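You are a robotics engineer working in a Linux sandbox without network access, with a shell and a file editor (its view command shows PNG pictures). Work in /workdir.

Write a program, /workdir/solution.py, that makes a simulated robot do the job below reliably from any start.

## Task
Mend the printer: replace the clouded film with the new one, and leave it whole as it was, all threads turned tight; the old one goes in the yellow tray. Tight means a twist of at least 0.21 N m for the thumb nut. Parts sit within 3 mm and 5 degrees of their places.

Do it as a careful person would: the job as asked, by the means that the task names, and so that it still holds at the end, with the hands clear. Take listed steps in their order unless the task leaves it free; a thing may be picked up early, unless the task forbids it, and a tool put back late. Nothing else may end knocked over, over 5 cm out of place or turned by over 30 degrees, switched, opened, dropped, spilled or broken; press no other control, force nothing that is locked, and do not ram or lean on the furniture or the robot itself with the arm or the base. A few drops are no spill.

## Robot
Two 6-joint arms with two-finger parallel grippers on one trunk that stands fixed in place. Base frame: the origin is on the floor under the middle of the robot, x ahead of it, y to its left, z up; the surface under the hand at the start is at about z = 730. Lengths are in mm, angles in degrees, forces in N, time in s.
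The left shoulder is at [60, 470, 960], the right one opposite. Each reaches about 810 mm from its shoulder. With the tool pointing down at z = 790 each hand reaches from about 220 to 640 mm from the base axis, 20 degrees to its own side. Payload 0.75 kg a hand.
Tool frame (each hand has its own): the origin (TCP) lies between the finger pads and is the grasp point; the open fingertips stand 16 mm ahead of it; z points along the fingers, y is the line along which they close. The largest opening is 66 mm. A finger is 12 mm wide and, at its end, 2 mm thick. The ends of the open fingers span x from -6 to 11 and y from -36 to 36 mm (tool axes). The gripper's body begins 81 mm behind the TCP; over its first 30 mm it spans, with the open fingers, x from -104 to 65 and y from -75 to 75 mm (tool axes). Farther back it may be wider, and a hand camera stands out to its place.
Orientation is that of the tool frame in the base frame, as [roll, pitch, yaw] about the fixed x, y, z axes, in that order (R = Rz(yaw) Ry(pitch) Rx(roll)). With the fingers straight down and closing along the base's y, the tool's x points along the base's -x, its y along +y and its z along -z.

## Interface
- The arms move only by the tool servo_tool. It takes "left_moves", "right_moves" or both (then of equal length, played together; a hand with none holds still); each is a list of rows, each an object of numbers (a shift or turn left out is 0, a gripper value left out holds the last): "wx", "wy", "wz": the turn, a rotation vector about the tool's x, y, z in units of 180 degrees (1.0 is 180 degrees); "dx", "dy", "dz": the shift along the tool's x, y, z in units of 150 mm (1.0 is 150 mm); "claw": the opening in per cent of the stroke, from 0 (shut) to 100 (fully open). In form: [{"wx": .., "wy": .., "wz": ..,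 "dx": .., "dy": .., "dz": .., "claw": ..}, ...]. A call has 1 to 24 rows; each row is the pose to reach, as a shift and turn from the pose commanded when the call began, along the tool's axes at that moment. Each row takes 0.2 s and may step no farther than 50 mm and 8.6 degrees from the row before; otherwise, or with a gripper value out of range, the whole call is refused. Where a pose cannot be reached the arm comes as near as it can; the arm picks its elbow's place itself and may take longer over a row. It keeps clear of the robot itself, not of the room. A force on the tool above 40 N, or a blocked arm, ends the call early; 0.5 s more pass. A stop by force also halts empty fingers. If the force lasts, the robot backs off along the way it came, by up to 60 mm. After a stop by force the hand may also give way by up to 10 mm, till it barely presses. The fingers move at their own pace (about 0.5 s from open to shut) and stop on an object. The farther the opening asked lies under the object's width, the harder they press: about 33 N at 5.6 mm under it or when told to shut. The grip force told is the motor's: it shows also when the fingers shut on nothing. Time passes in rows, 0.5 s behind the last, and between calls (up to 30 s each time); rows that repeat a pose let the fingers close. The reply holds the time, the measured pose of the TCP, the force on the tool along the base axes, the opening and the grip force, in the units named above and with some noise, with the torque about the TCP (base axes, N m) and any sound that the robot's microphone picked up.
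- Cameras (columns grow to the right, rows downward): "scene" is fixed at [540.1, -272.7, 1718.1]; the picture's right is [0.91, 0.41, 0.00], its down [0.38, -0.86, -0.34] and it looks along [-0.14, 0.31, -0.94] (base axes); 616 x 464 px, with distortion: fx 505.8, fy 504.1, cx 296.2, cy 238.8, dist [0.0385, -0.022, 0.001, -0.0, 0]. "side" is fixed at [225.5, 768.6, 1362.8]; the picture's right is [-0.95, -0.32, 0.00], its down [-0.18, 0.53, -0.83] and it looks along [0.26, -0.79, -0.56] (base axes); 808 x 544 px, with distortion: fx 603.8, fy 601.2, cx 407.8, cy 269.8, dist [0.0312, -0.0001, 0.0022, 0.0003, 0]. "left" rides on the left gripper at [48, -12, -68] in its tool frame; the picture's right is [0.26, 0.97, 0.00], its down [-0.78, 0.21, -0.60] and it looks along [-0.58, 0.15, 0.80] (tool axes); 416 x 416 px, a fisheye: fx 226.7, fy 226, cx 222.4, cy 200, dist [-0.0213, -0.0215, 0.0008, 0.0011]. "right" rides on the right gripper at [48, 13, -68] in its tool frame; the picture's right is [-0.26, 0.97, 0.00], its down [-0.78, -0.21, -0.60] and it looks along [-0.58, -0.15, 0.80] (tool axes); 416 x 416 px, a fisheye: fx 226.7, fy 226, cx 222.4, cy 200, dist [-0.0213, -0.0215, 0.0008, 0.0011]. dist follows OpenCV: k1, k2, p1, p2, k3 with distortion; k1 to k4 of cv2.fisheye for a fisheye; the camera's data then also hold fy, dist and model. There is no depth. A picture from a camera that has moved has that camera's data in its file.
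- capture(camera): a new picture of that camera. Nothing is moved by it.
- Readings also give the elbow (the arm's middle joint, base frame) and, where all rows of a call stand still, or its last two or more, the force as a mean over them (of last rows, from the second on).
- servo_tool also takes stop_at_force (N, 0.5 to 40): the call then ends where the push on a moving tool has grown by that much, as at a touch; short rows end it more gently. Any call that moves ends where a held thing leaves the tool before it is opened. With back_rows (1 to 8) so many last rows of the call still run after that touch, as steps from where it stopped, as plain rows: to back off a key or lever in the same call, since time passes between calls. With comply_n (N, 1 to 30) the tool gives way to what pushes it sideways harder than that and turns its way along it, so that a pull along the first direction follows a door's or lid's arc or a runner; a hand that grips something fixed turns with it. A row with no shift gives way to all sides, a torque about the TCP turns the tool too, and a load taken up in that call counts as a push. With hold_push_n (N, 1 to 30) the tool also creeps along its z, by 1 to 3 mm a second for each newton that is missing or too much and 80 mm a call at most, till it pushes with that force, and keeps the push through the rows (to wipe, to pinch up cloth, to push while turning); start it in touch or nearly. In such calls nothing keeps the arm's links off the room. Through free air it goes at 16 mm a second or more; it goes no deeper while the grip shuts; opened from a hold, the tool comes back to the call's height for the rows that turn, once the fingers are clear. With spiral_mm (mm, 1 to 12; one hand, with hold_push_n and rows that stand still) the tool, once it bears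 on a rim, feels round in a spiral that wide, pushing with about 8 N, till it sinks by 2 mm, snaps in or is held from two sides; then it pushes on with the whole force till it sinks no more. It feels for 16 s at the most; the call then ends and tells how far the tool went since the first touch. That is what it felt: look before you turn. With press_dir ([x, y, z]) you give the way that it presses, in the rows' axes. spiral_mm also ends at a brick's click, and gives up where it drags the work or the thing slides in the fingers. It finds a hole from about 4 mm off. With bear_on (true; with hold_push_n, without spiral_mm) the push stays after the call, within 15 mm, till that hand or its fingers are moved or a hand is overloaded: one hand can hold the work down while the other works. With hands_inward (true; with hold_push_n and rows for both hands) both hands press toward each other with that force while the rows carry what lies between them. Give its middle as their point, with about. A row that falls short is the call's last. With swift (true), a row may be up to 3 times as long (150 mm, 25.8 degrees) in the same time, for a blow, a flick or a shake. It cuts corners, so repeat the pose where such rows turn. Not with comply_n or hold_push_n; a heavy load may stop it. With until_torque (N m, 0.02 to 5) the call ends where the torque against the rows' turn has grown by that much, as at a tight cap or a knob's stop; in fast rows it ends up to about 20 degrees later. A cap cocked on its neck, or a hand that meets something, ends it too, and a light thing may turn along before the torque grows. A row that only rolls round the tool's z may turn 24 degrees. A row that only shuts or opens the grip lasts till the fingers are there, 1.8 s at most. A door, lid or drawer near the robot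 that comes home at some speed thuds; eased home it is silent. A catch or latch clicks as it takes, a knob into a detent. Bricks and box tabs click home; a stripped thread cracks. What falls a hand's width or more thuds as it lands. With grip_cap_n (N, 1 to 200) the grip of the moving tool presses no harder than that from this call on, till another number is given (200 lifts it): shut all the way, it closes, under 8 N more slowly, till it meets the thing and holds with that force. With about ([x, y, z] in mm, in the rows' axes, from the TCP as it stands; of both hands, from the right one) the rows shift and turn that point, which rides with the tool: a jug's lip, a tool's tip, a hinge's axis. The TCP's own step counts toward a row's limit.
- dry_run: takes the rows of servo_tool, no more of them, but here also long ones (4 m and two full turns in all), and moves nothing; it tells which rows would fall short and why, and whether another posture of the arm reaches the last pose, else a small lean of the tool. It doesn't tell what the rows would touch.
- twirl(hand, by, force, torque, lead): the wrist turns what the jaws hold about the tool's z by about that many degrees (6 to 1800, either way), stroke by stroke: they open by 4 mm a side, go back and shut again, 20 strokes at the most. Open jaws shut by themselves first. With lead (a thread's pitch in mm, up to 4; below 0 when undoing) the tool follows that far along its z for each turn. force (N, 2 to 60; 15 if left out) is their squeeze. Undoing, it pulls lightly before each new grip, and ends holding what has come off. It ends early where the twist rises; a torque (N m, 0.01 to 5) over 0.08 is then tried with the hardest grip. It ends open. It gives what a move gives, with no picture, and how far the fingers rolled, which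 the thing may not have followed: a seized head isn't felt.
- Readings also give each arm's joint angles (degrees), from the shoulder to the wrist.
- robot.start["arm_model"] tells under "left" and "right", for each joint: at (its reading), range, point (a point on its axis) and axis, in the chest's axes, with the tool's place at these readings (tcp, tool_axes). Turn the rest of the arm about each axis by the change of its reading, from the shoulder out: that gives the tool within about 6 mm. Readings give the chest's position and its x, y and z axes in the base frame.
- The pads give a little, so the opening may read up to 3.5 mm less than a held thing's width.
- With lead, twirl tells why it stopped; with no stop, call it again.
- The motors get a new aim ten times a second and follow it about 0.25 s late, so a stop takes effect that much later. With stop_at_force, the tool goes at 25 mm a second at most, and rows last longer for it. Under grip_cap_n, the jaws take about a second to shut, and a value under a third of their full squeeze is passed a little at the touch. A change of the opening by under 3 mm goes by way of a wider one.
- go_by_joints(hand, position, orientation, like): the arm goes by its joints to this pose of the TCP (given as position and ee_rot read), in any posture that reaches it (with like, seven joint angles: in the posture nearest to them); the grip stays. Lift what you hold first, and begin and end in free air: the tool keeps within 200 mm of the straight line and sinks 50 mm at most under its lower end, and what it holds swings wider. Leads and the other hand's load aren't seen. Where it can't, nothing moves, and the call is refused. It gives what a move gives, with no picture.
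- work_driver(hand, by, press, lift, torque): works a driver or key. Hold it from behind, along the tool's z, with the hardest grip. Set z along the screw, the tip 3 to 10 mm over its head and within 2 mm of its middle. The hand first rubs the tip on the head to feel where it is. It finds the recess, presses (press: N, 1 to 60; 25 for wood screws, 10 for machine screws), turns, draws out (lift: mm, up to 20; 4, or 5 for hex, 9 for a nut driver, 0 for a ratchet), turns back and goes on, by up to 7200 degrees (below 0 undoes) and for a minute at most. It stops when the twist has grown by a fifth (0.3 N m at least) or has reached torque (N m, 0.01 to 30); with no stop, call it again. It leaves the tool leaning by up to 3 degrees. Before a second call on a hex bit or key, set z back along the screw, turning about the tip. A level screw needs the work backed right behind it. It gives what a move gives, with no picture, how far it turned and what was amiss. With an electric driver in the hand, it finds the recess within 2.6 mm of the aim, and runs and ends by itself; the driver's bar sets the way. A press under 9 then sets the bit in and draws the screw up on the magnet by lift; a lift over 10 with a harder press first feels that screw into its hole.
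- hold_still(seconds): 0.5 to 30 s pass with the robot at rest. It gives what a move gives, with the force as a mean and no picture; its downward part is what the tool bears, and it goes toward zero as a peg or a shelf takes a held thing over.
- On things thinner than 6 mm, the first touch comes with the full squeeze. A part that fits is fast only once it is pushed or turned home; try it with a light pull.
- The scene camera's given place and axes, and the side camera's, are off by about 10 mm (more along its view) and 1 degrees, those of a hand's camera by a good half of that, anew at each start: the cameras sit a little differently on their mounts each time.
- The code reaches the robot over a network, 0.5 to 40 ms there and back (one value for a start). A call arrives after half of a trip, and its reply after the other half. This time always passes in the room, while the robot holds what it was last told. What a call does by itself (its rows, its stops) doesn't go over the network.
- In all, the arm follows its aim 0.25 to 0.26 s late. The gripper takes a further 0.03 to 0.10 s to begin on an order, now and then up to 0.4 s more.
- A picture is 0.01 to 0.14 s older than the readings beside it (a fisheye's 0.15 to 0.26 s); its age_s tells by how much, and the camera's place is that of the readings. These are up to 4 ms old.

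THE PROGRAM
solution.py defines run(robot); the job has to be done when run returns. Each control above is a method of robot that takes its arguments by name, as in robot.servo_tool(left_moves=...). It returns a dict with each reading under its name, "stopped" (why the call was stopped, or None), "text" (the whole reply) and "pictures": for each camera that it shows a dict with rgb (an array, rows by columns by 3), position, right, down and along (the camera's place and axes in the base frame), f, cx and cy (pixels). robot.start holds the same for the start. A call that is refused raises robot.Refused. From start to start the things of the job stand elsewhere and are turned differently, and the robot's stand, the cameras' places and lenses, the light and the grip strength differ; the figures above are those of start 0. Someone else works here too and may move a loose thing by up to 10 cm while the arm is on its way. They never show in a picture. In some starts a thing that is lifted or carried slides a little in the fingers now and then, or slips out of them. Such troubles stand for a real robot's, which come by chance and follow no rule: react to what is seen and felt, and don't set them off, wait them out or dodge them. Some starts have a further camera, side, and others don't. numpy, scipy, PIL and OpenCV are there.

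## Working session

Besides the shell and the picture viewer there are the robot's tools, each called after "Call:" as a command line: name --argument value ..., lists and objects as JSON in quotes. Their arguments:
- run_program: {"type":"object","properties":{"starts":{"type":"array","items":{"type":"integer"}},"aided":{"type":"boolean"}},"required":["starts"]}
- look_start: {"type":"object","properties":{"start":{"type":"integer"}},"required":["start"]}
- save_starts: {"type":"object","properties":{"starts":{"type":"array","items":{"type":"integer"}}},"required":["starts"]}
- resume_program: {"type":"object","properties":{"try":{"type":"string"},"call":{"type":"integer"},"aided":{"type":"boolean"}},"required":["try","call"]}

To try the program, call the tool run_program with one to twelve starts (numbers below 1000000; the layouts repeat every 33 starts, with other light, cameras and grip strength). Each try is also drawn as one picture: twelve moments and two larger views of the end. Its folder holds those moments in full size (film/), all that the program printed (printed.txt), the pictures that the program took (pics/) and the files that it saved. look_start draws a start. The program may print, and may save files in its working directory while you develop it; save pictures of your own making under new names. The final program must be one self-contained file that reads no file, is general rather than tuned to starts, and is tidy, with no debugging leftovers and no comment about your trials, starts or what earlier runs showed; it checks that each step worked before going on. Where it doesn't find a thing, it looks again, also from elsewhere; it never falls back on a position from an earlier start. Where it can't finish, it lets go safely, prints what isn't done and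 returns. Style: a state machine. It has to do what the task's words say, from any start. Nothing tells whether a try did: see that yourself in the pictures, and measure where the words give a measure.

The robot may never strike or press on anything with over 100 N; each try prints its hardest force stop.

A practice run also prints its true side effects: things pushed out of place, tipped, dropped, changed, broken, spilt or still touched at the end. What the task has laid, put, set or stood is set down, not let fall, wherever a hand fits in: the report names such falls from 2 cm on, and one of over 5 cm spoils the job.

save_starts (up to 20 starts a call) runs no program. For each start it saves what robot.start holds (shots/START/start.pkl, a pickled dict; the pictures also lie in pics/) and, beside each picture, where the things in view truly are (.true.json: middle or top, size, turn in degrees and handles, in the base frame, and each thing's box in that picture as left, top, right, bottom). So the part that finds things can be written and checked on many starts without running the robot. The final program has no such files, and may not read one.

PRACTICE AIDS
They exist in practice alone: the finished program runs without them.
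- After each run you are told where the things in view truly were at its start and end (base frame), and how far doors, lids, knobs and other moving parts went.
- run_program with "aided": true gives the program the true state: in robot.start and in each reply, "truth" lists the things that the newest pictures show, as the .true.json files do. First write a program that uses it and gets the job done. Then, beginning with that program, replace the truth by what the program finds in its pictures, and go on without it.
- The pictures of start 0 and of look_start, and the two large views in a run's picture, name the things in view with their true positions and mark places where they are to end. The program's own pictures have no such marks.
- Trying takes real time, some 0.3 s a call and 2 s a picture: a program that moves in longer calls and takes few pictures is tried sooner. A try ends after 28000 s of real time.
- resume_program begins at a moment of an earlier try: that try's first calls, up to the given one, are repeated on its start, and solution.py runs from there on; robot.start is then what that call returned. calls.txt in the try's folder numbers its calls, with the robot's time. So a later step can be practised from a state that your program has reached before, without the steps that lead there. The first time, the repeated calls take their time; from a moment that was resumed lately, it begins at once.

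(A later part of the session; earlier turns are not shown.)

Call:
run_program --starts '[750,762,763,764,765,766,767,768,769,770,771,772]'

```text
start 750: the program ran to its end; ended at 908 s after 609 calls; force stops 0; side effects: none; picture: runs/060_start750/film.png
truly, at the start (base frame, mm): new film middle [555.0, -188.0, 740.0], turned -65.0 degrees; vat frame middle [483.0, 75.0, 809.0], turned -90.0 degrees; thumb nut middle [483.0, 161.0, 832.0], turned -90.0 degrees; thumb nut middle [483.0, -11.0, 832.0], turned -90.0 degrees; clouded film middle [473.0, 75.0, 800.0], turned -90.0 degrees; yellow tray top [455.0, 325.0, 734.0], turned -90.0 degrees; small printer middle [505.0, 75.0, 837.0], turned -90.0 degrees; yellow tray middle [455.0, 325.0, 742.0], turned -90.0 degrees
truly, at the end (base frame, mm): new film middle [471.0, 72.0, 800.0], turned -91.0 degrees; vat frame middle [481.0, 71.0, 809.0], turned -91.0 degrees; thumb nut middle [482.0, 158.0, 832.0], turned -44.0 degrees; thumb nut middle [480.0, -14.0, 832.0], turned -70.0 degrees; clouded film middle [459.0, 327.0, 744.0], turned 0.0 degrees; yellow tray top [455.0, 325.0, 734.0], turned -90.0 degrees; ballast block middle [430.0, -525.0, 739.0], turned -82.0 degrees; deckhouse middle [510.0, -498.0, 747.0], turned -95.0 degrees; printed van middle [385.0, 615.0, 739.0], turned 10.0 degrees; magnet tin middle [505.0, 610.0, 738.0], turned -98.0 degrees; yellow tray middle [455.0, 325.0, 742.0], turned -90.0 degrees; towing winch middle [600.0, -535.0, 744.0], turned -80.0 degrees; towing bollard middle [595.0, -455.0, 743.0], turned -98.0 degrees; brown parts box right side middle [433.0, 716.0, 731.0], turned to 0.0 degrees (shut 90.0, open 0.0); brown parts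 box right front ear middle [347.0, 716.0, 731.0], turned to -0.0 degrees (shut 90.0, open 0.0); brown parts box right back ear middle [517.0, 716.0, 731.0], turned to 0.0 degrees (shut 90.0, open 0.0)
truly, parts that move: brown parts box right side turns from 90 (shut) to 0 (open) degrees: 0 at the start, 0 to 0 on the way, 0 at the end; brown parts box right front ear turns from 90 (shut) to 0 (open) degrees: -0 at the start, -0 to -0 on the way, -0 at the end; brown parts box right back ear turns from 90 (shut) to 0 (open) degrees: 0 at the start, 0 to 0 on the way, 0 at the end
The new film is in, both thumb nuts are tight, and the clouded film lies in the tray.

start 762: the program ran to its end; ended at 614 s after 399 calls; force stops 0; side effects: none; picture: runs/060_start762/film.png
truly, at the start (base frame, mm): new film middle [427.0, -238.0, 740.0], turned -16.0 degrees; vat frame middle [383.0, -25.0, 809.0], turned -90.0 degrees; thumb nut middle [383.0, 61.0, 832.0], turned -90.0 degrees; thumb nut middle [383.0, -111.0, 832.0], turned -90.0 degrees; clouded film middle [373.0, -25.0, 800.0], turned -90.0 degrees; yellow tray top [355.0, 225.0, 734.0], turned -90.0 degrees; small printer middle [405.0, -25.0, 837.0], turned -90.0 degrees; yellow tray middle [355.0, 225.0, 742.0], turned -90.0 degrees; vat film leaflet middle [632.0, 216.0, 863.0], turned -93.0 degrees
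truly, at the end (base frame, mm): new film middle [372.0, -24.0, 800.0], turned -90.0 degrees; vat frame middle [382.0, -24.0, 809.0], turned -90.0 degrees; thumb nut middle [383.0, 61.0, 832.0], turned 3.0 degrees; thumb nut middle [383.0, -111.0, 832.0], turned 78.0 degrees; clouded film middle [359.0, 225.0, 744.0], turned 0.0 degrees; yellow tray top [355.0, 225.0, 734.0], turned -90.0 degrees; magnet tin middle [405.0, 510.0, 738.0], turned -98.0 degrees; deckhouse middle [410.0, -598.0, 747.0], turned -95.0 degrees; towing bollard middle [495.0, -555.0, 743.0], turned -98.0 degrees; printed van middle [285.0, 515.0, 739.0], turned 10.0 degrees; brown parts box right back ear middle [417.0, 616.0, 731.0], turned to 0.0 degrees (shut 90.0, open 0.0); brown parts box right side middle [333.0, 616.0, 731.0], turned to 0.0 degrees (shut 90.0, open 0.0); ballast block middle [330.0, -625.0, 739.0], turned -82.0 degrees; towing winch middle [500.0, -635.0, 744.0], turned -80.0 degrees; brown parts box right lid wing middle [499.0, 627.0, 731.0], turned to 0.0 degrees (shut 90.0, open 0.0); brown parts box right front ear middle [247.0, 616.0, 731.0], turned to -0.0 degrees (shut 90.0, open 0.0)
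truly, parts that move: brown parts box right back ear turns from 90 (shut) to 0 (open) degrees: 0 at the start, 0 to 0 on the way, 0 at the end; brown parts box right side turns from 90 (shut) to 0 (open) degrees: 0 at the start, 0 to 0 on the way, 0 at the end; brown parts box right lid wing turns from 90 (shut) to 0 (open) degrees: 0 at the start, 0 to 0 on the way, 0 at the end; brown parts box right front ear turns from 90 (shut) to 0 (open) degrees: -0 at the start, -0 to -0 on the way, -0 at the end; brown parts box back wall turns from 90 (shut) to 0 (open) degrees: -0 at the start, -0 to -0 on the way, -0 at the end; brown parts box lid turns from 90 (shut) to 0 (open) degrees: -0 at the start, -0 to -0 on the way, -0 at the end
The new film is in, both thumb nuts are tight, and the clouded film lies in the tray.

start 763: the program ran to its end; ended at 648 s after 449 calls; force stops 0; side effects: none; picture: runs/060_start763/film.png
truly, at the start (base frame, mm): new film middle [510.0, -191.0, 740.0], turned 161.0 degrees; vat frame middle [433.0, 25.0, 809.0], turned -90.0 degrees; thumb nut middle [433.0, 111.0, 832.0], turned -90.0 degrees; thumb nut middle [433.0, -61.0, 832.0], turned -90.0 degrees; clouded film middle [423.0, 25.0, 800.0], turned -90.0 degrees; yellow tray top [405.0, 275.0, 734.0], turned -90.0 degrees; yellow tray middle [405.0, 275.0, 742.0], turned -90.0 degrees; small printer middle [455.0, 25.0, 837.0], turned -90.0 degrees; vat film leaflet middle [706.0, 301.0, 863.0], turned -81.0 degrees; magnet tin middle [455.0, 560.0, 738.0], turned -98.0 degrees; printed van middle [335.0, 565.0, 739.0], turned 10.0 degrees
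truly, at the end (base frame, mm): new film middle [424.0, 25.0, 800.0], turned -90.0 degrees; vat frame middle [434.0, 26.0, 809.0], turned -90.0 degrees; thumb nut middle [434.0, 112.0, 832.0], turned 178.0 degrees; thumb nut middle [433.0, -60.0, 832.0], turned 73.0 degrees; clouded film middle [408.0, 277.0, 744.0], turned 0.0 degrees; yellow tray top [405.0, 275.0, 734.0], turned -90.0 degrees; deckhouse middle [460.0, -548.0, 747.0], turned -95.0 degrees; ballast block middle [380.0, -575.0, 739.0], turned -82.0 degrees; magnet tin middle [455.0, 560.0, 738.0], turned -98.0 degrees; printed van middle [335.0, 565.0, 739.0], turned 10.0 degrees; towing bollard middle [545.0, -505.0, 743.0], turned -98.0 degrees; towing winch middle [550.0, -585.0, 744.0], turned -80.0 degrees; brown parts box right side middle [383.0, 666.0, 731.0], turned to 0.0 degrees (shut 90.0, open 0.0); brown parts box right back ear middle [467.0, 666.0, 731.0], turned to 0.0 degrees (shut 90.0, open 0.0); brown parts box right front ear middle [296.0, 666.0, 731.0], turned to -0.0 degrees (shut 90.0, open 0.0); yellow tray middle [405.0, 275.0, 742.0], turned -90.0 degrees
truly, parts that move: brown parts box right side turns from 90 (shut) to 0 (open) degrees: 0 at the start, 0 to 0 on the way, 0 at the end; brown parts box right back ear turns from 90 (shut) to 0 (open) degrees: 0 at the start, 0 to 0 on the way, 0 at the end; brown parts box right front ear turns from 90 (shut) to 0 (open) degrees: -0 at the start, -0 to -0 on the way, -0 at the end; brown parts box right lid wing turns from 90 (shut) to 0 (open) degrees: 0 at the start, 0 to 0 on the way, 0 at the end
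The new film is in, both thumb nuts are tight, and the clouded film lies in the tray.

start 764: the program ran to its end; ended at 668 s after 434 calls; force stops 0; side effects: none; picture: runs/060_start764/film.png
truly, at the start (base frame, mm): new film middle [277.0, -194.0, 740.0], turned -110.0 degrees; vat frame middle [383.0, 25.0, 809.0], turned -90.0 degrees; thumb nut middle [383.0, 111.0, 832.0], turned -90.0 degrees; thumb nut middle [383.0, -61.0, 832.0], turned -90.0 degrees; clouded film middle [373.0, 25.0, 800.0], turned -90.0 degrees; yellow tray top [355.0, 275.0, 734.0], turned -90.0 degrees; small printer middle [405.0, 25.0, 837.0], turned -90.0 degrees; yellow tray middle [355.0, 275.0, 742.0], turned -90.0 degrees; vat film leaflet middle [660.0, 206.0, 863.0], turned -101.0 degrees; sealed resin bottle middle [740.0, -200.0, 822.0], turned -98.0 degrees; towing bollard middle [495.0, -505.0, 743.0], turned -98.0 degrees
truly, at the end (base frame, mm): new film middle [373.0, 26.0, 800.0], turned -90.0 degrees; vat frame middle [382.0, 25.0, 809.0], turned -90.0 degrees; thumb nut middle [383.0, 111.0, 832.0], turned 10.0 degrees; thumb nut middle [382.0, -61.0, 832.0], turned -132.0 degrees; clouded film middle [359.0, 278.0, 744.0], turned 0.0 degrees; yellow tray top [355.0, 275.0, 734.0], turned -90.0 degrees; deckhouse middle [410.0, -548.0, 747.0], turned -95.0 degrees; magnet tin middle [405.0, 560.0, 738.0], turned -98.0 degrees; towing bollard middle [495.0, -505.0, 743.0], turned -98.0 degrees; ballast block middle [330.0, -575.0, 739.0], turned -82.0 degrees; towing winch middle [500.0, -585.0, 744.0], turned -80.0 degrees; printed van middle [285.0, 565.0, 739.0], turned 10.0 degrees; brown parts box right back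 ear middle [417.0, 666.0, 731.0], turned to 0.0 degrees (shut 90.0, open 0.0); brown parts box right side middle [333.0, 666.0, 731.0], turned to 0.0 degrees (shut 90.0, open 0.0); brown parts box right lid wing middle [499.0, 677.0, 731.0], turned to 0.0 degrees (shut 90.0, open 0.0); brown parts box right front ear middle [246.0, 666.0, 731.0], turned to -0.0 degrees (shut 90.0, open 0.0)
truly, parts that move: brown parts box right back ear turns from 90 (shut) to 0 (open) degrees: 0 at the start, 0 to 0 on the way, 0 at the end; brown parts box right side turns from 90 (shut) to 0 (open) degrees: 0 at the start, 0 to 0 on the way, 0 at the end; brown parts box right lid wing turns from 90 (shut) to 0 (open) degrees: 0 at the start, 0 to 0 on the way, 0 at the end; brown parts box right front ear turns from 90 (shut) to 0 (open) degrees: -0 at the start, -0 to -0 on the way, -0 at the end; brown parts box back wall turns from 90 (shut) to 0 (open) degrees: -0 at the start, -0 to -0 on the way, -0 at the end
The new film is in, both thumb nuts are tight, and the clouded film lies in the tray.

start 765: the program ran to its end; ended at 627 s after 423 calls; force stops 0; side effects: none; picture: runs/060_start765/film.png
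truly, at the start (base frame, mm): new film middle [306.0, -325.0, 740.0], turned -51.0 degrees; vat frame middle [383.0, -125.0, 809.0], turned -90.0 degrees; thumb nut middle [383.0, -39.0, 832.0], turned -90.0 degrees; thumb nut middle [383.0, -211.0, 832.0], turned -90.0 degrees; clouded film middle [373.0, -125.0, 800.0], turned -90.0 degrees; yellow tray top [355.0, 125.0, 734.0], turned -90.0 degrees; small printer middle [405.0, -125.0, 837.0], turned -90.0 degrees; yellow tray middle [355.0, 125.0, 742.0], turned -90.0 degrees; vat film leaflet middle [631.0, 163.0, 863.0], turned -88.0 degrees; towing bollard middle [495.0, -655.0, 743.0], turned -98.0 degrees; deckhouse middle [410.0, -698.0, 747.0], turned -95.0 degrees; sealed resin bottle middle [740.0, -350.0, 822.0], turned -98.0 degrees; ballast block middle [330.0, -725.0, 739.0], turned -82.0 degrees; towing winch middle [500.0, -735.0, 744.0], turned -80.0 degrees
truly, at the end (base frame, mm): new film middle [373.0, -125.0, 800.0], turned -90.0 degrees; vat frame middle [383.0, -124.0, 809.0], turned -91.0 degrees; thumb nut middle [383.0, -39.0, 832.0], turned 51.0 degrees; thumb nut middle [383.0, -211.0, 832.0], turned 8.0 degrees; clouded film middle [355.0, 122.0, 744.0], turned 180.0 degrees; yellow tray top [355.0, 125.0, 734.0], turned -90.0 degrees; brown parts box right back ear middle [417.0, 516.0, 731.0], turned to 0.0 degrees (shut 90.0, open 0.0); magnet tin middle [405.0, 410.0, 738.0], turned -98.0 degrees; brown parts box right side middle [333.0, 516.0, 731.0], turned to 0.0 degrees (shut 90.0, open 0.0); brown parts box right lid wing middle [499.0, 527.0, 731.0], turned to 0.0 degrees (shut 90.0, open 0.0); printed van middle [285.0, 415.0, 739.0], turned 10.0 degrees; brown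 parts box back wall middle [418.0, 620.0, 731.0], turned to -0.0 degrees (shut 90.0, open 0.0); brown parts box middle [333.0, 620.0, 731.0], turned -90.0 degrees; brown parts box right front ear middle [247.0, 516.0, 731.0], turned to -0.0 degrees (shut 90.0, open 0.0); brown parts box lid middle [497.0, 620.0, 731.0], turned to -0.0 degrees (shut 90.0, open 0.0); towing bollard middle [495.0, -655.0, 743.0], turned -98.0 degrees
truly, parts that move: brown parts box right back ear turns from 90 (shut) to 0 (open) degrees: 0 at the start, 0 to 0 on the way, 0 at the end; brown parts box right side turns from 90 (shut) to 0 (open) degrees: 0 at the start, 0 to 0 on the way, 0 at the end; brown parts box right lid wing turns from 90 (shut) to 0 (open) degrees: 0 at the start, 0 to 0 on the way, 0 at the end; brown parts box back wall turns from 90 (shut) to 0 (open) degrees: -0 at the start, -0 to -0 on the way, -0 at the end; brown parts box right front ear turns from 90 (shut) to 0 (open) degrees: -0 at the start, -0 to -0 on the way, -0 at the end; brown parts box lid turns from 90 (shut) to 0 (open) degrees: -0 at the start, -0 to -0 on the way, -0 at the end
The new film is in, both thumb nuts are tight, and the clouded film lies in the tray.

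start 766: the program ran to its end; ended at 921 s after 623 calls; force stops 0; side effects: none; picture: runs/060_start766/film.png
truly, at the start (base frame, mm): new film middle [383.0, -190.0, 740.0], turned -9.0 degrees; vat frame middle [433.0, 75.0, 809.0], turned -90.0 degrees; thumb nut middle [433.0, 161.0, 832.0], turned -90.0 degrees; thumb nut middle [433.0, -11.0, 832.0], turned -90.0 degrees; clouded film middle [423.0, 75.0, 800.0], turned -90.0 degrees; yellow tray top [405.0, 325.0, 734.0], turned -90.0 degrees; yellow tray middle [405.0, 325.0, 742.0], turned -90.0 degrees; small printer middle [455.0, 75.0, 837.0], turned -90.0 degrees; vat film leaflet middle [735.0, 232.0, 863.0], turned -94.0 degrees
truly, at the end (base frame, mm): new film middle [422.0, 75.0, 800.0], turned -91.0 degrees; vat frame middle [432.0, 74.0, 809.0], turned -91.0 degrees; thumb nut middle [433.0, 160.0, 832.0], turned -131.0 degrees; thumb nut middle [430.0, -12.0, 832.0], turned -31.0 degrees; clouded film middle [411.0, 328.0, 744.0], turned -1.0 degrees; yellow tray top [405.0, 325.0, 734.0], turned -90.0 degrees; deckhouse middle [460.0, -498.0, 747.0], turned -95.0 degrees; ballast block middle [380.0, -525.0, 739.0], turned -82.0 degrees; magnet tin middle [455.0, 610.0, 738.0], turned -98.0 degrees; printed van middle [335.0, 615.0, 739.0], turned 10.0 degrees; towing winch middle [550.0, -535.0, 744.0], turned -80.0 degrees; towing bollard middle [545.0, -455.0, 743.0], turned -98.0 degrees; yellow tray middle [405.0, 325.0, 742.0], turned -90.0 degrees; brown parts box right side middle [383.0, 716.0, 731.0], turned to 0.0 degrees (shut 90.0, open 0.0); brown parts box right back ear middle [467.0, 716.0, 731.0], turned to 0.0 degrees (shut 90.0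, open 0.0); brown parts box right lid wing middle [549.0, 727.0, 731.0], turned to 0.0 degrees (shut 90.0, open 0.0)
truly, parts that move: brown parts box right side turns from 90 (shut) to 0 (open) degrees: 0 at the start, 0 to 0 on the way, 0 at the end; brown parts box right back ear turns from 90 (shut) to 0 (open) degrees: 0 at the start, 0 to 0 on the way, 0 at the end; brown parts box right front ear turns from 90 (shut) to 0 (open) degrees: -0 at the start, -0 to -0 on the way, -0 at the end; brown parts box right lid wing turns from 90 (shut) to 0 (open) degrees: 0 at the start, 0 to 0 on the way, 0 at the end
The new film is in, both thumb nuts are tight, and the clouded film lies in the tray.

start 767: the program ran to its end; ended at 666 s after 452 calls; force stops 0; side effects: none; picture: runs/060_start767/film.png
truly, at the start (base frame, mm): new film middle [387.0, -224.0, 740.0], turned 73.0 degrees; vat frame middle [433.0, 25.0, 809.0], turned -90.0 degrees; thumb nut middle [433.0, 111.0, 832.0], turned -90.0 degrees; thumb nut middle [433.0, -61.0, 832.0], turned -90.0 degrees; clouded film middle [423.0, 25.0, 800.0], turned -90.0 degrees; yellow tray top [405.0, 275.0, 734.0], turned -90.0 degrees; small printer middle [455.0, 25.0, 837.0], turned -90.0 degrees; yellow tray middle [405.0, 275.0, 742.0], turned -90.0 degrees
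truly, at the end (base frame, mm): new film middle [423.0, 24.0, 800.0], turned -90.0 degrees; vat frame middle [432.0, 24.0, 809.0], turned -90.0 degrees; thumb nut middle [433.0, 111.0, 832.0], turned 131.0 degrees; thumb nut middle [433.0, -61.0, 832.0], turned -170.0 degrees; clouded film middle [407.0, 277.0, 744.0], turned 0.0 degrees; yellow tray top [405.0, 275.0, 734.0], turned -90.0 degrees; deckhouse middle [460.0, -548.0, 747.0], turned -95.0 degrees; ballast block middle [380.0, -575.0, 739.0], turned -82.0 degrees; magnet tin middle [455.0, 560.0, 738.0], turned -98.0 degrees; printed van middle [335.0, 565.0, 739.0], turned 10.0 degrees; towing bollard middle [545.0, -505.0, 743.0], turned -98.0 degrees; towing winch middle [550.0, -585.0, 744.0], turned -80.0 degrees; brown parts box right side middle [383.0, 666.0, 731.0], turned to 0.0 degrees (shut 90.0, open 0.0); brown parts box right back ear middle [467.0, 666.0, 731.0], turned to 0.0 degrees (shut 90.0, open 0.0); brown parts box right front ear middle [296.0, 666.0, 731.0], turned to -0.0 degrees (shut 90.0, open 0.0); yellow tray middle [405.0, 275.0, 742.0], turned -90.0 degrees
truly, parts that move: brown parts box right side turns from 90 (shut) to 0 (open) degrees: 0 at the start, 0 to 0 on the way, 0 at the end; brown parts box right back ear turns from 90 (shut) to 0 (open) degrees: 0 at the start, 0 to 0 on the way, 0 at the end; brown parts box right front ear turns from 90 (shut) to 0 (open) degrees: -0 at the start, -0 to -0 on the way, -0 at the end; brown parts box right lid wing turns from 90 (shut) to 0 (open) degrees: 0 at the start, 0 to 0 on the way, 0 at the end
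pick: the clouded film does not show in the hand
The new film is in, both thumb nuts are tight, and the clouded film lies in the tray.

start 768: the program ran to its end; ended at 637 s after 417 calls; force stops 0; side effects: none; picture: runs/060_start768/film.png
truly, at the start (base frame, mm): new film middle [473.0, -336.0, 740.0], turned -20.0 degrees; vat frame middle [383.0, -75.0, 809.0], turned -90.0 degrees; thumb nut middle [383.0, 11.0, 832.0], turned -90.0 degrees; thumb nut middle [383.0, -161.0, 832.0], turned -90.0 degrees; clouded film middle [373.0, -75.0, 800.0], turned -90.0 degrees; yellow tray top [355.0, 175.0, 734.0], turned -90.0 degrees; yellow tray middle [355.0, 175.0, 742.0], turned -90.0 degrees; small printer middle [405.0, -75.0, 837.0], turned -90.0 degrees
truly, at the end (base frame, mm): new film middle [373.0, -74.0, 800.0], turned -90.0 degrees; vat frame middle [384.0, -74.0, 809.0], turned -90.0 degrees; thumb nut middle [383.0, 11.0, 832.0], turned 10.0 degrees; thumb nut middle [383.0, -161.0, 832.0], turned 42.0 degrees; clouded film middle [361.0, 177.0, 744.0], turned 0.0 degrees; yellow tray top [355.0, 175.0, 734.0], turned -90.0 degrees; magnet tin middle [405.0, 460.0, 738.0], turned -98.0 degrees; printed van middle [285.0, 465.0, 739.0], turned 10.0 degrees; deckhouse middle [410.0, -648.0, 747.0], turned -95.0 degrees; towing bollard middle [495.0, -605.0, 743.0], turned -98.0 degrees; ballast block middle [330.0, -675.0, 739.0], turned -82.0 degrees; towing winch middle [500.0, -685.0, 744.0], turned -80.0 degrees
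truly, parts that move: brown parts box right back ear turns from 90 (shut) to 0 (open) degrees: 0 at the start, 0 to 0 on the way, 0 at the end; brown parts box right side turns from 90 (shut) to 0 (open) degrees: 0 at the start, 0 to 0 on the way, 0 at the end; brown parts box right lid wing turns from 90 (shut) to 0 (open) degrees: 0 at the start, 0 to 0 on the way, 0 at the end; brown parts box right front ear turns from 90 (shut) to 0 (open) degrees: -0 at the start, -0 to -0 on the way, -0 at the end; brown parts box back wall turns from 90 (shut) to 0 (open) degrees: -0 at the start, -0 to -0 on the way, -0 at the end; brown parts box lid turns from 90 (shut) to 0 (open) degrees: -0 at the start, -0 to -0 on the way, -0 at the end; brown parts box lid flap turns from 90 (shut) to 0 (open) degrees: 0 at the start, 0 to 0 on the way, 0 at the end; brown parts box left back ear turns from 90 (shut) to 0 (open) degrees: 0 at the start, 0 to 0 on the way, 0 at the end
The new film is in, both thumb nuts are tight, and the clouded film lies in the tray.

start 769: the program ran to its end; ended at 990 s after 659 calls; force stops 0; side effects: none; picture: runs/060_start769/film.png
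truly, at the start (base frame, mm): new film middle [412.0, -337.0, 740.0], turned 29.0 degrees; vat frame middle [483.0, -75.0, 809.0], turned -90.0 degrees; thumb nut middle [483.0, 11.0, 832.0], turned -90.0 degrees; thumb nut middle [483.0, -161.0, 832.0], turned -90.0 degrees; clouded film middle [473.0, -75.0, 800.0], turned -90.0 degrees; yellow tray top [455.0, 175.0, 734.0], turned -90.0 degrees; small printer middle [505.0, -75.0, 837.0], turned -90.0 degrees; yellow tray middle [455.0, 175.0, 742.0], turned -90.0 degrees
truly, at the end (base frame, mm): new film middle [472.0, -74.0, 800.0], turned -90.0 degrees; vat frame middle [482.0, -74.0, 809.0], turned -90.0 degrees; thumb nut middle [483.0, 12.0, 832.0], turned -60.0 degrees; thumb nut middle [482.0, -160.0, 832.0], turned 153.0 degrees; clouded film middle [457.0, 179.0, 744.0], turned -1.0 degrees; yellow tray top [455.0, 175.0, 734.0], turned -90.0 degrees; printed van middle [385.0, 465.0, 739.0], turned 10.0 degrees; brown parts box right front ear middle [347.0, 566.0, 731.0], turned to -0.0 degrees (shut 90.0, open 0.0); brown parts box right side middle [433.0, 566.0, 731.0], turned to 0.0 degrees (shut 90.0, open 0.0); magnet tin middle [505.0, 460.0, 738.0], turned -98.0 degrees; brown parts box right back ear middle [517.0, 566.0, 731.0], turned to 0.0 degrees (shut 90.0, open 0.0); deckhouse middle [510.0, -648.0, 747.0], turned -95.0 degrees; ballast block middle [430.0, -675.0, 739.0], turned -82.0 degrees; brown parts box front wall middle [349.0, 670.0, 731.0], turned to -0.0 degrees (shut 90.0, open 0.0); brown parts box middle [433.0, 670.0, 731.0], turned -90.0 degrees; brown parts box wall top middle [323.0, 670.0, 731.0], turned to -0.0 degrees (shut 90.0, open 0.0)
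truly, parts that move: brown parts box right side turns from 90 (shut) to 0 (open) degrees: 0 at the start, 0 to 0 on the way, 0 at the end; brown parts box right front ear turns from 90 (shut) to 0 (open) degrees: -0 at the start, -0 to -0 on the way, -0 at the end; brown parts box right back ear turns from 90 (shut) to 0 (open) degrees: 0 at the start, 0 to 0 on the way, 0 at the end; brown parts box front wall turns from 90 (shut) to 0 (open) degrees: -0 at the start, -0 to -0 on the way, -0 at the end; brown parts box wall top turns from 90 (shut) to 0 (open) degrees: -0 at the start, -0 to -0 on the way, -0 at the end; brown parts box inner wall turns from 90 (shut) to 0 (open) degrees: 0 at the start, 0 to 0 on the way, 0 at the end
set_down: stopped in row 24 (left hand): the held thing left the tool; the commanded pose is now the measured one
The new film is in, both thumb nuts are tight, and the clouded film lies in the tray.

start 770: the program ran to its end; ended at 415 s after 281 calls; force stops 0; side effects: none; picture: runs/060_start770/film.png
truly, at the start (base frame, mm): new film middle [373.0, -285.0, 740.0], turned 30.0 degrees; vat frame middle [433.0, 25.0, 809.0], turned -90.0 degrees; thumb nut middle [433.0, 111.0, 832.0], turned -90.0 degrees; thumb nut middle [433.0, -61.0, 832.0], turned -90.0 degrees; clouded film middle [423.0, 25.0, 800.0], turned -90.0 degrees; yellow tray top [405.0, 275.0, 734.0], turned -90.0 degrees; small printer middle [455.0, 25.0, 837.0], turned -90.0 degrees; yellow tray middle [405.0, 275.0, 742.0], turned -90.0 degrees; vat film leaflet middle [731.0, 187.0, 863.0], turned -98.0 degrees
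truly, at the end (base frame, mm): new film middle [373.0, -285.0, 740.0], turned 30.0 degrees; vat frame middle [299.0, -104.0, 743.0], turned -60.0 degrees; thumb nut middle [283.0, 97.0, 740.0], turned -1.0 degrees; thumb nut middle [443.0, -135.0, 740.0], turned 60.0 degrees; clouded film middle [423.0, 24.0, 800.0], turned -90.0 degrees; yellow tray top [405.0, 275.0, 734.0], turned -90.0 degrees; deckhouse middle [460.0, -548.0, 747.0], turned -95.0 degrees; ballast block middle [380.0, -575.0, 739.0], turned -82.0 degrees; magnet tin middle [455.0, 560.0, 738.0], turned -98.0 degrees; printed van middle [335.0, 565.0, 739.0], turned 10.0 degrees; towing bollard middle [545.0, -505.0, 743.0], turned -98.0 degrees; towing winch middle [550.0, -585.0, 744.0], turned -80.0 degrees; brown parts box right side middle [383.0, 666.0, 731.0], turned to 0.0 degrees (shut 90.0, open 0.0); brown parts box right back ear middle [467.0, 666.0, 731.0], turned to 0.0 degrees (shut 90.0, open 0.0); yellow tray middle [405.0, 275.0, 742.0], turned -90.0 degrees; brown parts box right lid wing middle [549.0, 677.0, 731.0], turned to 0.0 degrees (shut 90.0, open 0.0)
truly, parts that move: brown parts box right side turns from 90 (shut) to 0 (open) degrees: 0 at the start, 0 to 0 on the way, 0 at the end; brown parts box right back ear turns from 90 (shut) to 0 (open) degrees: 0 at the start, 0 to 0 on the way, 0 at the end; brown parts box right front ear turns from 90 (shut) to 0 (open) degrees: -0 at the start, -0 to -0 on the way, -0 at the end; brown parts box right lid wing turns from 90 (shut) to 0 (open) degrees: 0 at the start, 0 to 0 on the way, 0 at the end; brown parts box back wall turns from 90 (shut) to 0 (open) degrees: -0 at the start, -0 to -0 on the way, -0 at the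 end
pick: the clouded film does not show in the hand
mount: the printer is not where it was
mount: the printer is not where it was
mount: the printer is not where it was
mount: the printer is not where it was
mount: the printer is not where it was
mount: the printer is not where it was
mount: the printer is not where it was
mount: the printer is not where it was
The printer is not mended.
Not done: the clouded film is not laid in the tray.
Not done: the new film is not fitted.
Not done: the frame is not fitted.
Not done: the right thumb nut is not screwed on tight.
Not done: the left thumb nut is not screwed on tight.

start 771: the program ran to its end; ended at 634 s after 419 calls; force stops 0; side effects: none; picture: runs/060_start771/film.png
truly, at the start (base frame, mm): new film middle [515.0, -232.0, 740.0], turned -87.0 degrees; vat frame middle [433.0, -25.0, 809.0], turned -90.0 degrees; thumb nut middle [433.0, 61.0, 832.0], turned -90.0 degrees; thumb nut middle [433.0, -111.0, 832.0], turned -90.0 degrees; clouded film middle [423.0, -25.0, 800.0], turned -90.0 degrees; yellow tray top [405.0, 225.0, 734.0], turned -90.0 degrees; yellow tray middle [405.0, 225.0, 742.0], turned -90.0 degrees; small printer middle [455.0, -25.0, 837.0], turned -90.0 degrees; vat film leaflet middle [697.0, 191.0, 863.0], turned -95.0 degrees; printed van middle [335.0, 515.0, 739.0], turned 10.0 degrees; magnet tin middle [455.0, 510.0, 738.0], turned -98.0 degrees
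truly, at the end (base frame, mm): new film middle [423.0, -25.0, 800.0], turned -90.0 degrees; vat frame middle [434.0, -24.0, 809.0], turned -90.0 degrees; thumb nut middle [433.0, 61.0, 832.0], turned -140.0 degrees; thumb nut middle [433.0, -111.0, 832.0], turned -145.0 degrees; clouded film middle [411.0, 224.0, 744.0], turned 0.0 degrees; yellow tray top [405.0, 225.0, 734.0], turned -90.0 degrees; magnet tin middle [455.0, 510.0, 738.0], turned -98.0 degrees; printed van middle [335.0, 515.0, 739.0], turned 10.0 degrees; deckhouse middle [460.0, -598.0, 747.0], turned -95.0 degrees; ballast block middle [380.0, -625.0, 739.0], turned -82.0 degrees; brown parts box right side middle [383.0, 616.0, 731.0], turned to 0.0 degrees (shut 90.0, open 0.0); towing bollard middle [545.0, -555.0, 743.0], turned -98.0 degrees; brown parts box right back ear middle [467.0, 616.0, 731.0], turned to 0.0 degrees (shut 90.0, open 0.0); brown parts box right front ear middle [296.0, 616.0, 731.0], turned to -0.0 degrees (shut 90.0, open 0.0); towing winch middle [550.0, -635.0, 744.0], turned -80.0 degrees; brown parts box right lid wing middle [549.0, 627.0, 731.0], turned to 0.0 degrees (shut 90.0, open 0.0)
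truly, parts that move: brown parts box right side turns from 90 (shut) to 0 (open) degrees: 0 at the start, 0 to 0 on the way, 0 at the end; brown parts box right back ear turns from 90 (shut) to 0 (open) degrees: 0 at the start, 0 to 0 on the way, 0 at the end; brown parts box right front ear turns from 90 (shut) to 0 (open) degrees: -0 at the start, -0 to -0 on the way, -0 at the end; brown parts box right lid wing turns from 90 (shut) to 0 (open) degrees: 0 at the start, 0 to 0 on the way, 0 at the end; brown parts box back wall turns from 90 (shut) to 0 (open) degrees: -0 at the start, -0 to -0 on the way, -0 at the end; brown parts box front wall turns from 90 (shut) to 0 (open) degrees: -0 at the start, -0 to -0 on the way, -0 at the end
pick: the right thumb nut has moved
The new film is in, both thumb nuts are tight, and the clouded film lies in the tray.

start 772: the program ran to its end; ended at 676 s after 448 calls; force stops 0; side effects: none; picture: runs/060_start772/film.png
truly, at the start (base frame, mm): new film middle [533.0, -339.0, 740.0], turned 79.0 degrees; vat frame middle [433.0, -125.0, 809.0], turned -90.0 degrees; thumb nut middle [433.0, -39.0, 832.0], turned -90.0 degrees; thumb nut middle [433.0, -211.0, 832.0], turned -90.0 degrees; clouded film middle [423.0, -125.0, 800.0], turned -90.0 degrees; yellow tray top [405.0, 125.0, 734.0], turned -90.0 degrees; yellow tray middle [405.0, 125.0, 742.0], turned -90.0 degrees; small printer middle [455.0, -125.0, 837.0], turned -90.0 degrees; vat film leaflet middle [725.0, 132.0, 863.0], turned -98.0 degrees
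truly, at the end (base frame, mm): new film middle [422.0, -125.0, 800.0], turned -90.0 degrees; vat frame middle [432.0, -125.0, 809.0], turned -90.0 degrees; thumb nut middle [433.0, -39.0, 832.0], turned 47.0 degrees; thumb nut middle [433.0, -211.0, 832.0], turned 3.0 degrees; clouded film middle [406.0, 131.0, 744.0], turned -1.0 degrees; yellow tray top [405.0, 125.0, 734.0], turned -90.0 degrees; brown parts box right side middle [383.0, 516.0, 731.0], turned to 0.0 degrees (shut 90.0, open 0.0); brown parts box right back ear middle [467.0, 516.0, 731.0], turned to 0.0 degrees (shut 90.0, open 0.0); magnet tin middle [455.0, 410.0, 738.0], turned -98.0 degrees; printed van middle [335.0, 415.0, 739.0], turned 10.0 degrees; brown parts box right front ear middle [296.0, 516.0, 731.0], turned to -0.0 degrees (shut 90.0, open 0.0); brown parts box middle [383.0, 620.0, 731.0], turned -90.0 degrees; brown parts box back wall middle [467.0, 620.0, 731.0], turned to -0.0 degrees (shut 90.0, open 0.0); brown parts box right lid wing middle [549.0, 527.0, 731.0], turned to 0.0 degrees (shut 90.0, open 0.0); brown parts box front wall middle [299.0, 620.0, 731.0], turned to -0.0 degrees (shut 90.0, open 0.0); deckhouse middle [460.0, -698.0, 747.0], turned -95.0 degrees
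truly, parts that move: brown parts box right side turns from 90 (shut) to 0 (open) degrees: 0 at the start, 0 to 0 on the way, 0 at the end; brown parts box right back ear turns from 90 (shut) to 0 (open) degrees: 0 at the start, 0 to 0 on the way, 0 at the end; brown parts box right front ear turns from 90 (shut) to 0 (open) degrees: -0 at the start, -0 to -0 on the way, -0 at the end; brown parts box back wall turns from 90 (shut) to 0 (open) degrees: -0 at the start, -0 to -0 on the way, -0 at the end; brown parts box right lid wing turns from 90 (shut) to 0 (open) degrees: 0 at the start, 0 to 0 on the way, 0 at the end; brown parts box front wall turns from 90 (shut) to 0 (open) degrees: -0 at the start, -0 to -0 on the way, -0 at the end; brown parts box wall top turns from 90 (shut) to 0 (open) degrees: -0 at the start, -0 to -0 on the way, -0 at the end
The new film is in, both thumb nuts are tight, and the clouded film lies in the tray.
```

```bash
cd /workdir; awk '{d=$2-p; p=$2; if ($1>=150) printf "%s:%.1f%s ", $1, d, substr($4,1,1)} END{print ""}' runs/060_start770/calls.txt | fold -w 220; cat > dev/picmap.py <<'EOF'
import sys,glob,os
run=sys.argv[1]
caps=[l.split()[0] for l in open(run+'/calls.txt') if 'capture' in l]
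pics=[p for p in sorted(glob.glob(run+'/pics/*.png')) if not os.path.basename(p).startswith('000')]
lo,hi=int(sys.argv[2]),int(sys.argv[3])
sel=[(c,p) for c,p in zip(caps,pics) if lo<=int(c)<=hi]
print(len(caps),len(pics),[(c,os.path.basename(p)[:-4]) for c,p in sel],file=sys.stderr)
print(' '.join(p for c,p in sel))
EOF
python3 dev/picmap.py runs/060_start770 150 281 >/dev/null; for r in 056_start749 060_start767; do awk '{d=$2-p; p=$2; if ($1>=160 && $1<250) printf "%s:%.1f%s ", $1, d, substr($4,1,1)} END{print ""}' runs/$r/calls.txt | fold -w 220;  python3 dev/picmap.py runs/$r 160 250 >/dev/null; done
```

```text
150:0.0c 151:2.0s 152:0.7s 153:0.7s 154:0.7s 155:1.0s 156:1.3s 157:1.5s 158:1.6s 159:1.5s 160:1.5s 161:1.6s 162:1.3s 163:1.5s 164:1.6s 165:0.0c 166:3.8s 167:0.0c 168:1.8s 169:0.7s 170:0.8s 171:0.7s 172:1.3s 173:0.9s 174:
0.9s 175:1.9s 176:0.0c 177:0.4c 178:5.6s 179:3.4s 180:0.0c 181:2.3s 182:0.0c 183:1.8s 184:1.0s 185:1.3s 186:1.3s 187:1.4s 188:1.3s 189:1.5s 190:1.4s 191:1.3s 192:1.3s 193:1.3s 194:0.0c 195:1.1s 196:0.0c 197:1.6s 198:1.3s
 199:1.4s 200:0.0c 201:0.3c 202:4.4s 203:0.0c 204:1.5s 205:0.0c 206:1.6s 207:1.6s 208:1.3s 209:0.0c 210:0.3c 211:4.6s 212:0.0c 213:1.6s 214:0.0c 215:1.6s 216:1.4s 217:1.3s 218:0.0c 219:0.4c 220:4.6s 221:0.0c 222:1.5s 223
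:0.0c 224:1.6s 225:1.5s 226:1.3s 227:0.1c 228:0.2c 229:4.3s 230:0.0c 231:1.4s 232:0.0c 233:1.7s 234:1.3s 235:1.3s 236:0.0c 237:0.4c 238:4.5s 239:0.1c 240:1.4s 241:0.1c 242:1.6s 243:1.3s 244:1.4s 245:0.0c 246:0.3c 247:4.1
s 248:0.1c 249:1.5s 250:0.0c 251:1.7s 252:1.3s 253:1.4s 254:0.0c 255:0.3c 256:4.7s 257:0.0c 258:1.5s 259:0.0c 260:1.6s 261:1.3s 262:1.4s 263:0.0c 264:0.3c 265:4.8s 266:0.1c 267:2.1s 268:1.4s 269:1.3s 270:1.3s 271:1.4s 27
2:1.3s 273:1.3s 274:1.4s 275:1.3s 276:1.3s 277:0.7s 278:1.0s 279:1.5s 280:5.6s 281:2.9s 
160:2.0s 161:0.1c 162:1.8s 163:0.9s 164:1.3s 165:1.4s 166:1.3s 167:1.3s 168:1.4s 169:1.3s 170:1.3s 171:1.4s 172:1.3s 173:0.0c 174:3.8s 175:0.0c 176:4.1s 177:0.7s 178:1.3s 179:0.1c 180:0.4c 181:7.1s 182:0.0c 183:1.2s 184:
1.5s 185:0.7s 186:0.8s 187:0.7s 188:1.4s 189:0.7s 190:0.9s 191:1.9s 192:0.1c 193:0.4c 194:4.8s 195:3.1s 196:0.0c 197:2.3s 198:0.0c 199:3.5s 200:0.9s 201:1.7s 202:0.1c 203:5.2s 204:0.0c 205:1.1s 206:0.7s 207:0.7s 208:0.1c
 209:0.3c 210:1.1s 211:0.7s 212:0.8s 213:0.9s 214:0.8s 215:0.0c 216:1.1s 217:1.3s 218:1.3s 219:1.4s 220:0.7s 221:0.7s 222:0.7s 223:0.8s 224:0.7s 225:1.3s 226:0.1c 227:2.1s 228:0.9s 229:2.0s 230:0.0c 231:0.4c 232:6.9s 233
:0.0c 234:2.9s 235:0.0c 236:2.4s 237:1.0s 238:0.7s 239:0.7s 240:0.8s 241:0.8s 242:0.9s 243:1.8s 244:0.0c 245:4.2s 246:0.0c 247:1.1s 248:0.7s 249:0.8s 
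160:1.9s 161:0.0c 162:1.3c 163:5.1s 164:3.5s 165:0.1c 166:2.2s 167:0.1c 168:1.8s 169:1.0s 170:1.3s 171:0.7s 172:1.3s 173:1.3s 174:1.4s 175:1.3s 176:1.3s 177:1.4s 178:1.3s 179:0.0c 180:3.9s 181:0.0c 182:1.7s 183:1.4s 184:
1.3s 185:0.0c 186:0.4c 187:6.9s 188:0.0c 189:1.1s 190:1.5s 191:0.8s 192:1.3s 193:1.3s 194:1.3s 195:1.4s 196:0.7s 197:0.9s 198:1.9s 199:0.0c 200:0.4c 201:4.6s 202:3.2s 203:0.0c 204:4.1s 205:0.0c 206:3.7s 207:0.9s 208:1.7s
 209:0.0c 210:5.8s 211:2.2s 212:0.0c 213:1.0s 214:0.9s 215:0.7s 216:0.8s 217:0.7s 218:0.0c 219:1.1s 220:0.8s 221:0.7s 222:0.8s 223:0.7s 224:0.0c 225:1.1s 226:0.7s 227:0.7s 228:0.8s 229:0.7s 230:0.0c 231:1.1s 232:0.7s 233
:1.3s 234:0.7s 235:0.8s 236:0.8s 237:1.3s 238:0.7s 239:0.7s 240:0.7s 241:0.1c 242:1.0s 243:0.9s 244:2.0s 245:0.0c 246:0.4c 247:8.4s 248:0.0c 249:3.0s 79 79 [('150', '178_right'), ('165', '194_right'), ('167', '197_right'), ('176', '206_right'), ('177', '207_scene'), ('180', '210_left'), ('182', '212_left'), ('194', '225_left'), ('196', '227_left'), ('200', '232_left'), ('201', '233_scene'), ('203', '235_left'), ('205', '237_left'), ('209', '241_left'), ('210', '242_scene'), ('212', '244_left'), ('214', '246_left'), ('218', '250_left'), ('219', '251_scene'), ('221', '253_left'), ('223', '255_left'), ('227', '259_left'), ('228', '260_scene'), ('230', '262_left'), ('232', '264_left'), ('236', '268_left'), ('237', '269_scene'), ('239', '271_left'), ('241', '273_left'), ('245', '277_left'), ('246', '278_scene'), ('248', '280_left'), ('250', '282_left'), ('254', '286_left'), ('255', '287_scene'), ('257', '289_left'), ('259', '291_left'), ('263', '295_left'), ('264', '296_scene'), ('266', '298_left')]
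110 110 [('161', '191_left'), ('173', '204_left'), ('175', '207_left'), ('179', '211_left'), ('180', '212_scene'), ('182', '214_left'), ('192', '225_left'), ('193', '226_scene'), ('196', '229_right'), ('198', '231_right'), ('202', '235_right'), ('204', '238_right'), ('208', '242_right'), ('209', '243_right'), ('215', '249_right'), ('226', '260_right'), ('230', '265_right'), ('231', '266_scene'), ('233', '268_right'), ('235', '270_right'), ('244', '280_right'), ('246', '282_right')]
109 109 [('161', '191_right'), ('162', '192_scene'), ('165', '195_left'), ('167', '197_left'), ('179', '210_left'), ('181', '212_left'), ('185', '217_left'), ('186', '218_scene'), ('188', '220_left'), ('199', '232_left'), ('200', '233_scene'), ('203', '236_right'), ('205', '238_right'), ('209', '243_right'), ('212', '246_right'), ('218', '252_right'), ('224', '258_right'), ('230', '265_right'), ('241', '276_right'), ('245', '280_right'), ('246', '281_scene'), ('248', '283_right'), ('250', '285_right')]
```

```bash
cd /workdir && ls runs 2>/dev/null | tail -3; ls; cat dev/picmap.py | head -30; cat dev/mountlib.py | head -60
```

```text
060_start770
060_start771
060_start772
build.sh
dev
final.py
old
pics
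runs
shots
solution.py
src
start0
tmp
import sys,glob,os
run=sys.argv[1]
caps=[l.split()[0] for l in open(run+'/calls.txt') if 'capture' in l]
pics=[p for p in sorted(glob.glob(run+'/pics/*.png')) if not os.path.basename(p).startswith('000')]
lo,hi=int(sys.argv[2]),int(sys.argv[3])
sel=[(c,p) for c,p in zip(caps,pics) if lo<=int(c)<=hi]
print(len(caps),len(pics),[(c,os.path.basename(p)[:-4]) for c,p in sel],file=sys.stderr)
print(' '.join(p for c,p in sel))
import glob,json,pickle,os,time
from PIL import Image
exec(''.join(open(f).read() for f in sorted(glob.glob('/workdir/src/*.py'))))
def raw_calls(run,n=40):
    out=[]
    with open(run+'/raw.pkl','rb') as f:
        try:
            while len(out)<n: out.append(pickle.load(f))
        except EOFError: pass
    return out
def picture(path):
    d=json.load(open(path[:-4]+'.json')); d['rgb']=np.array(Image.open(path).convert('RGB')); return d
def shots_of(run,side):
    calls=[c for c in raw_calls(run) if c[1]=='capture' and c[2]['camera']==side][:2]
    files=[f for f in sorted(glob.glob(run+'/pics/*_%s.png'%side))]
    start=[f for f in files if os.path.basename(f).startswith('000')]
    files=[f for f in files if f not in start][:2]
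    tint=tint_of(smoothed(picture((start or files)[0])['rgb']))
    moves=[c for c in raw_calls(run) if side+'_gripper_width' in c[3]]
    shots=[]
    for c,f in zip(calls,files):
        r=[m for m in moves if m[0]<=c[0]][-1][3]
        shots.append((View(picture(f),tint),r[side+'_gripper_width']))
    T=pose(Rotation.from_euler('xyz',r[side+'_ee_rot'],degrees=True).as_matrix(),r[side+'_position'])
    return shots,inv(T)@shots[-1][0].pose,files
```

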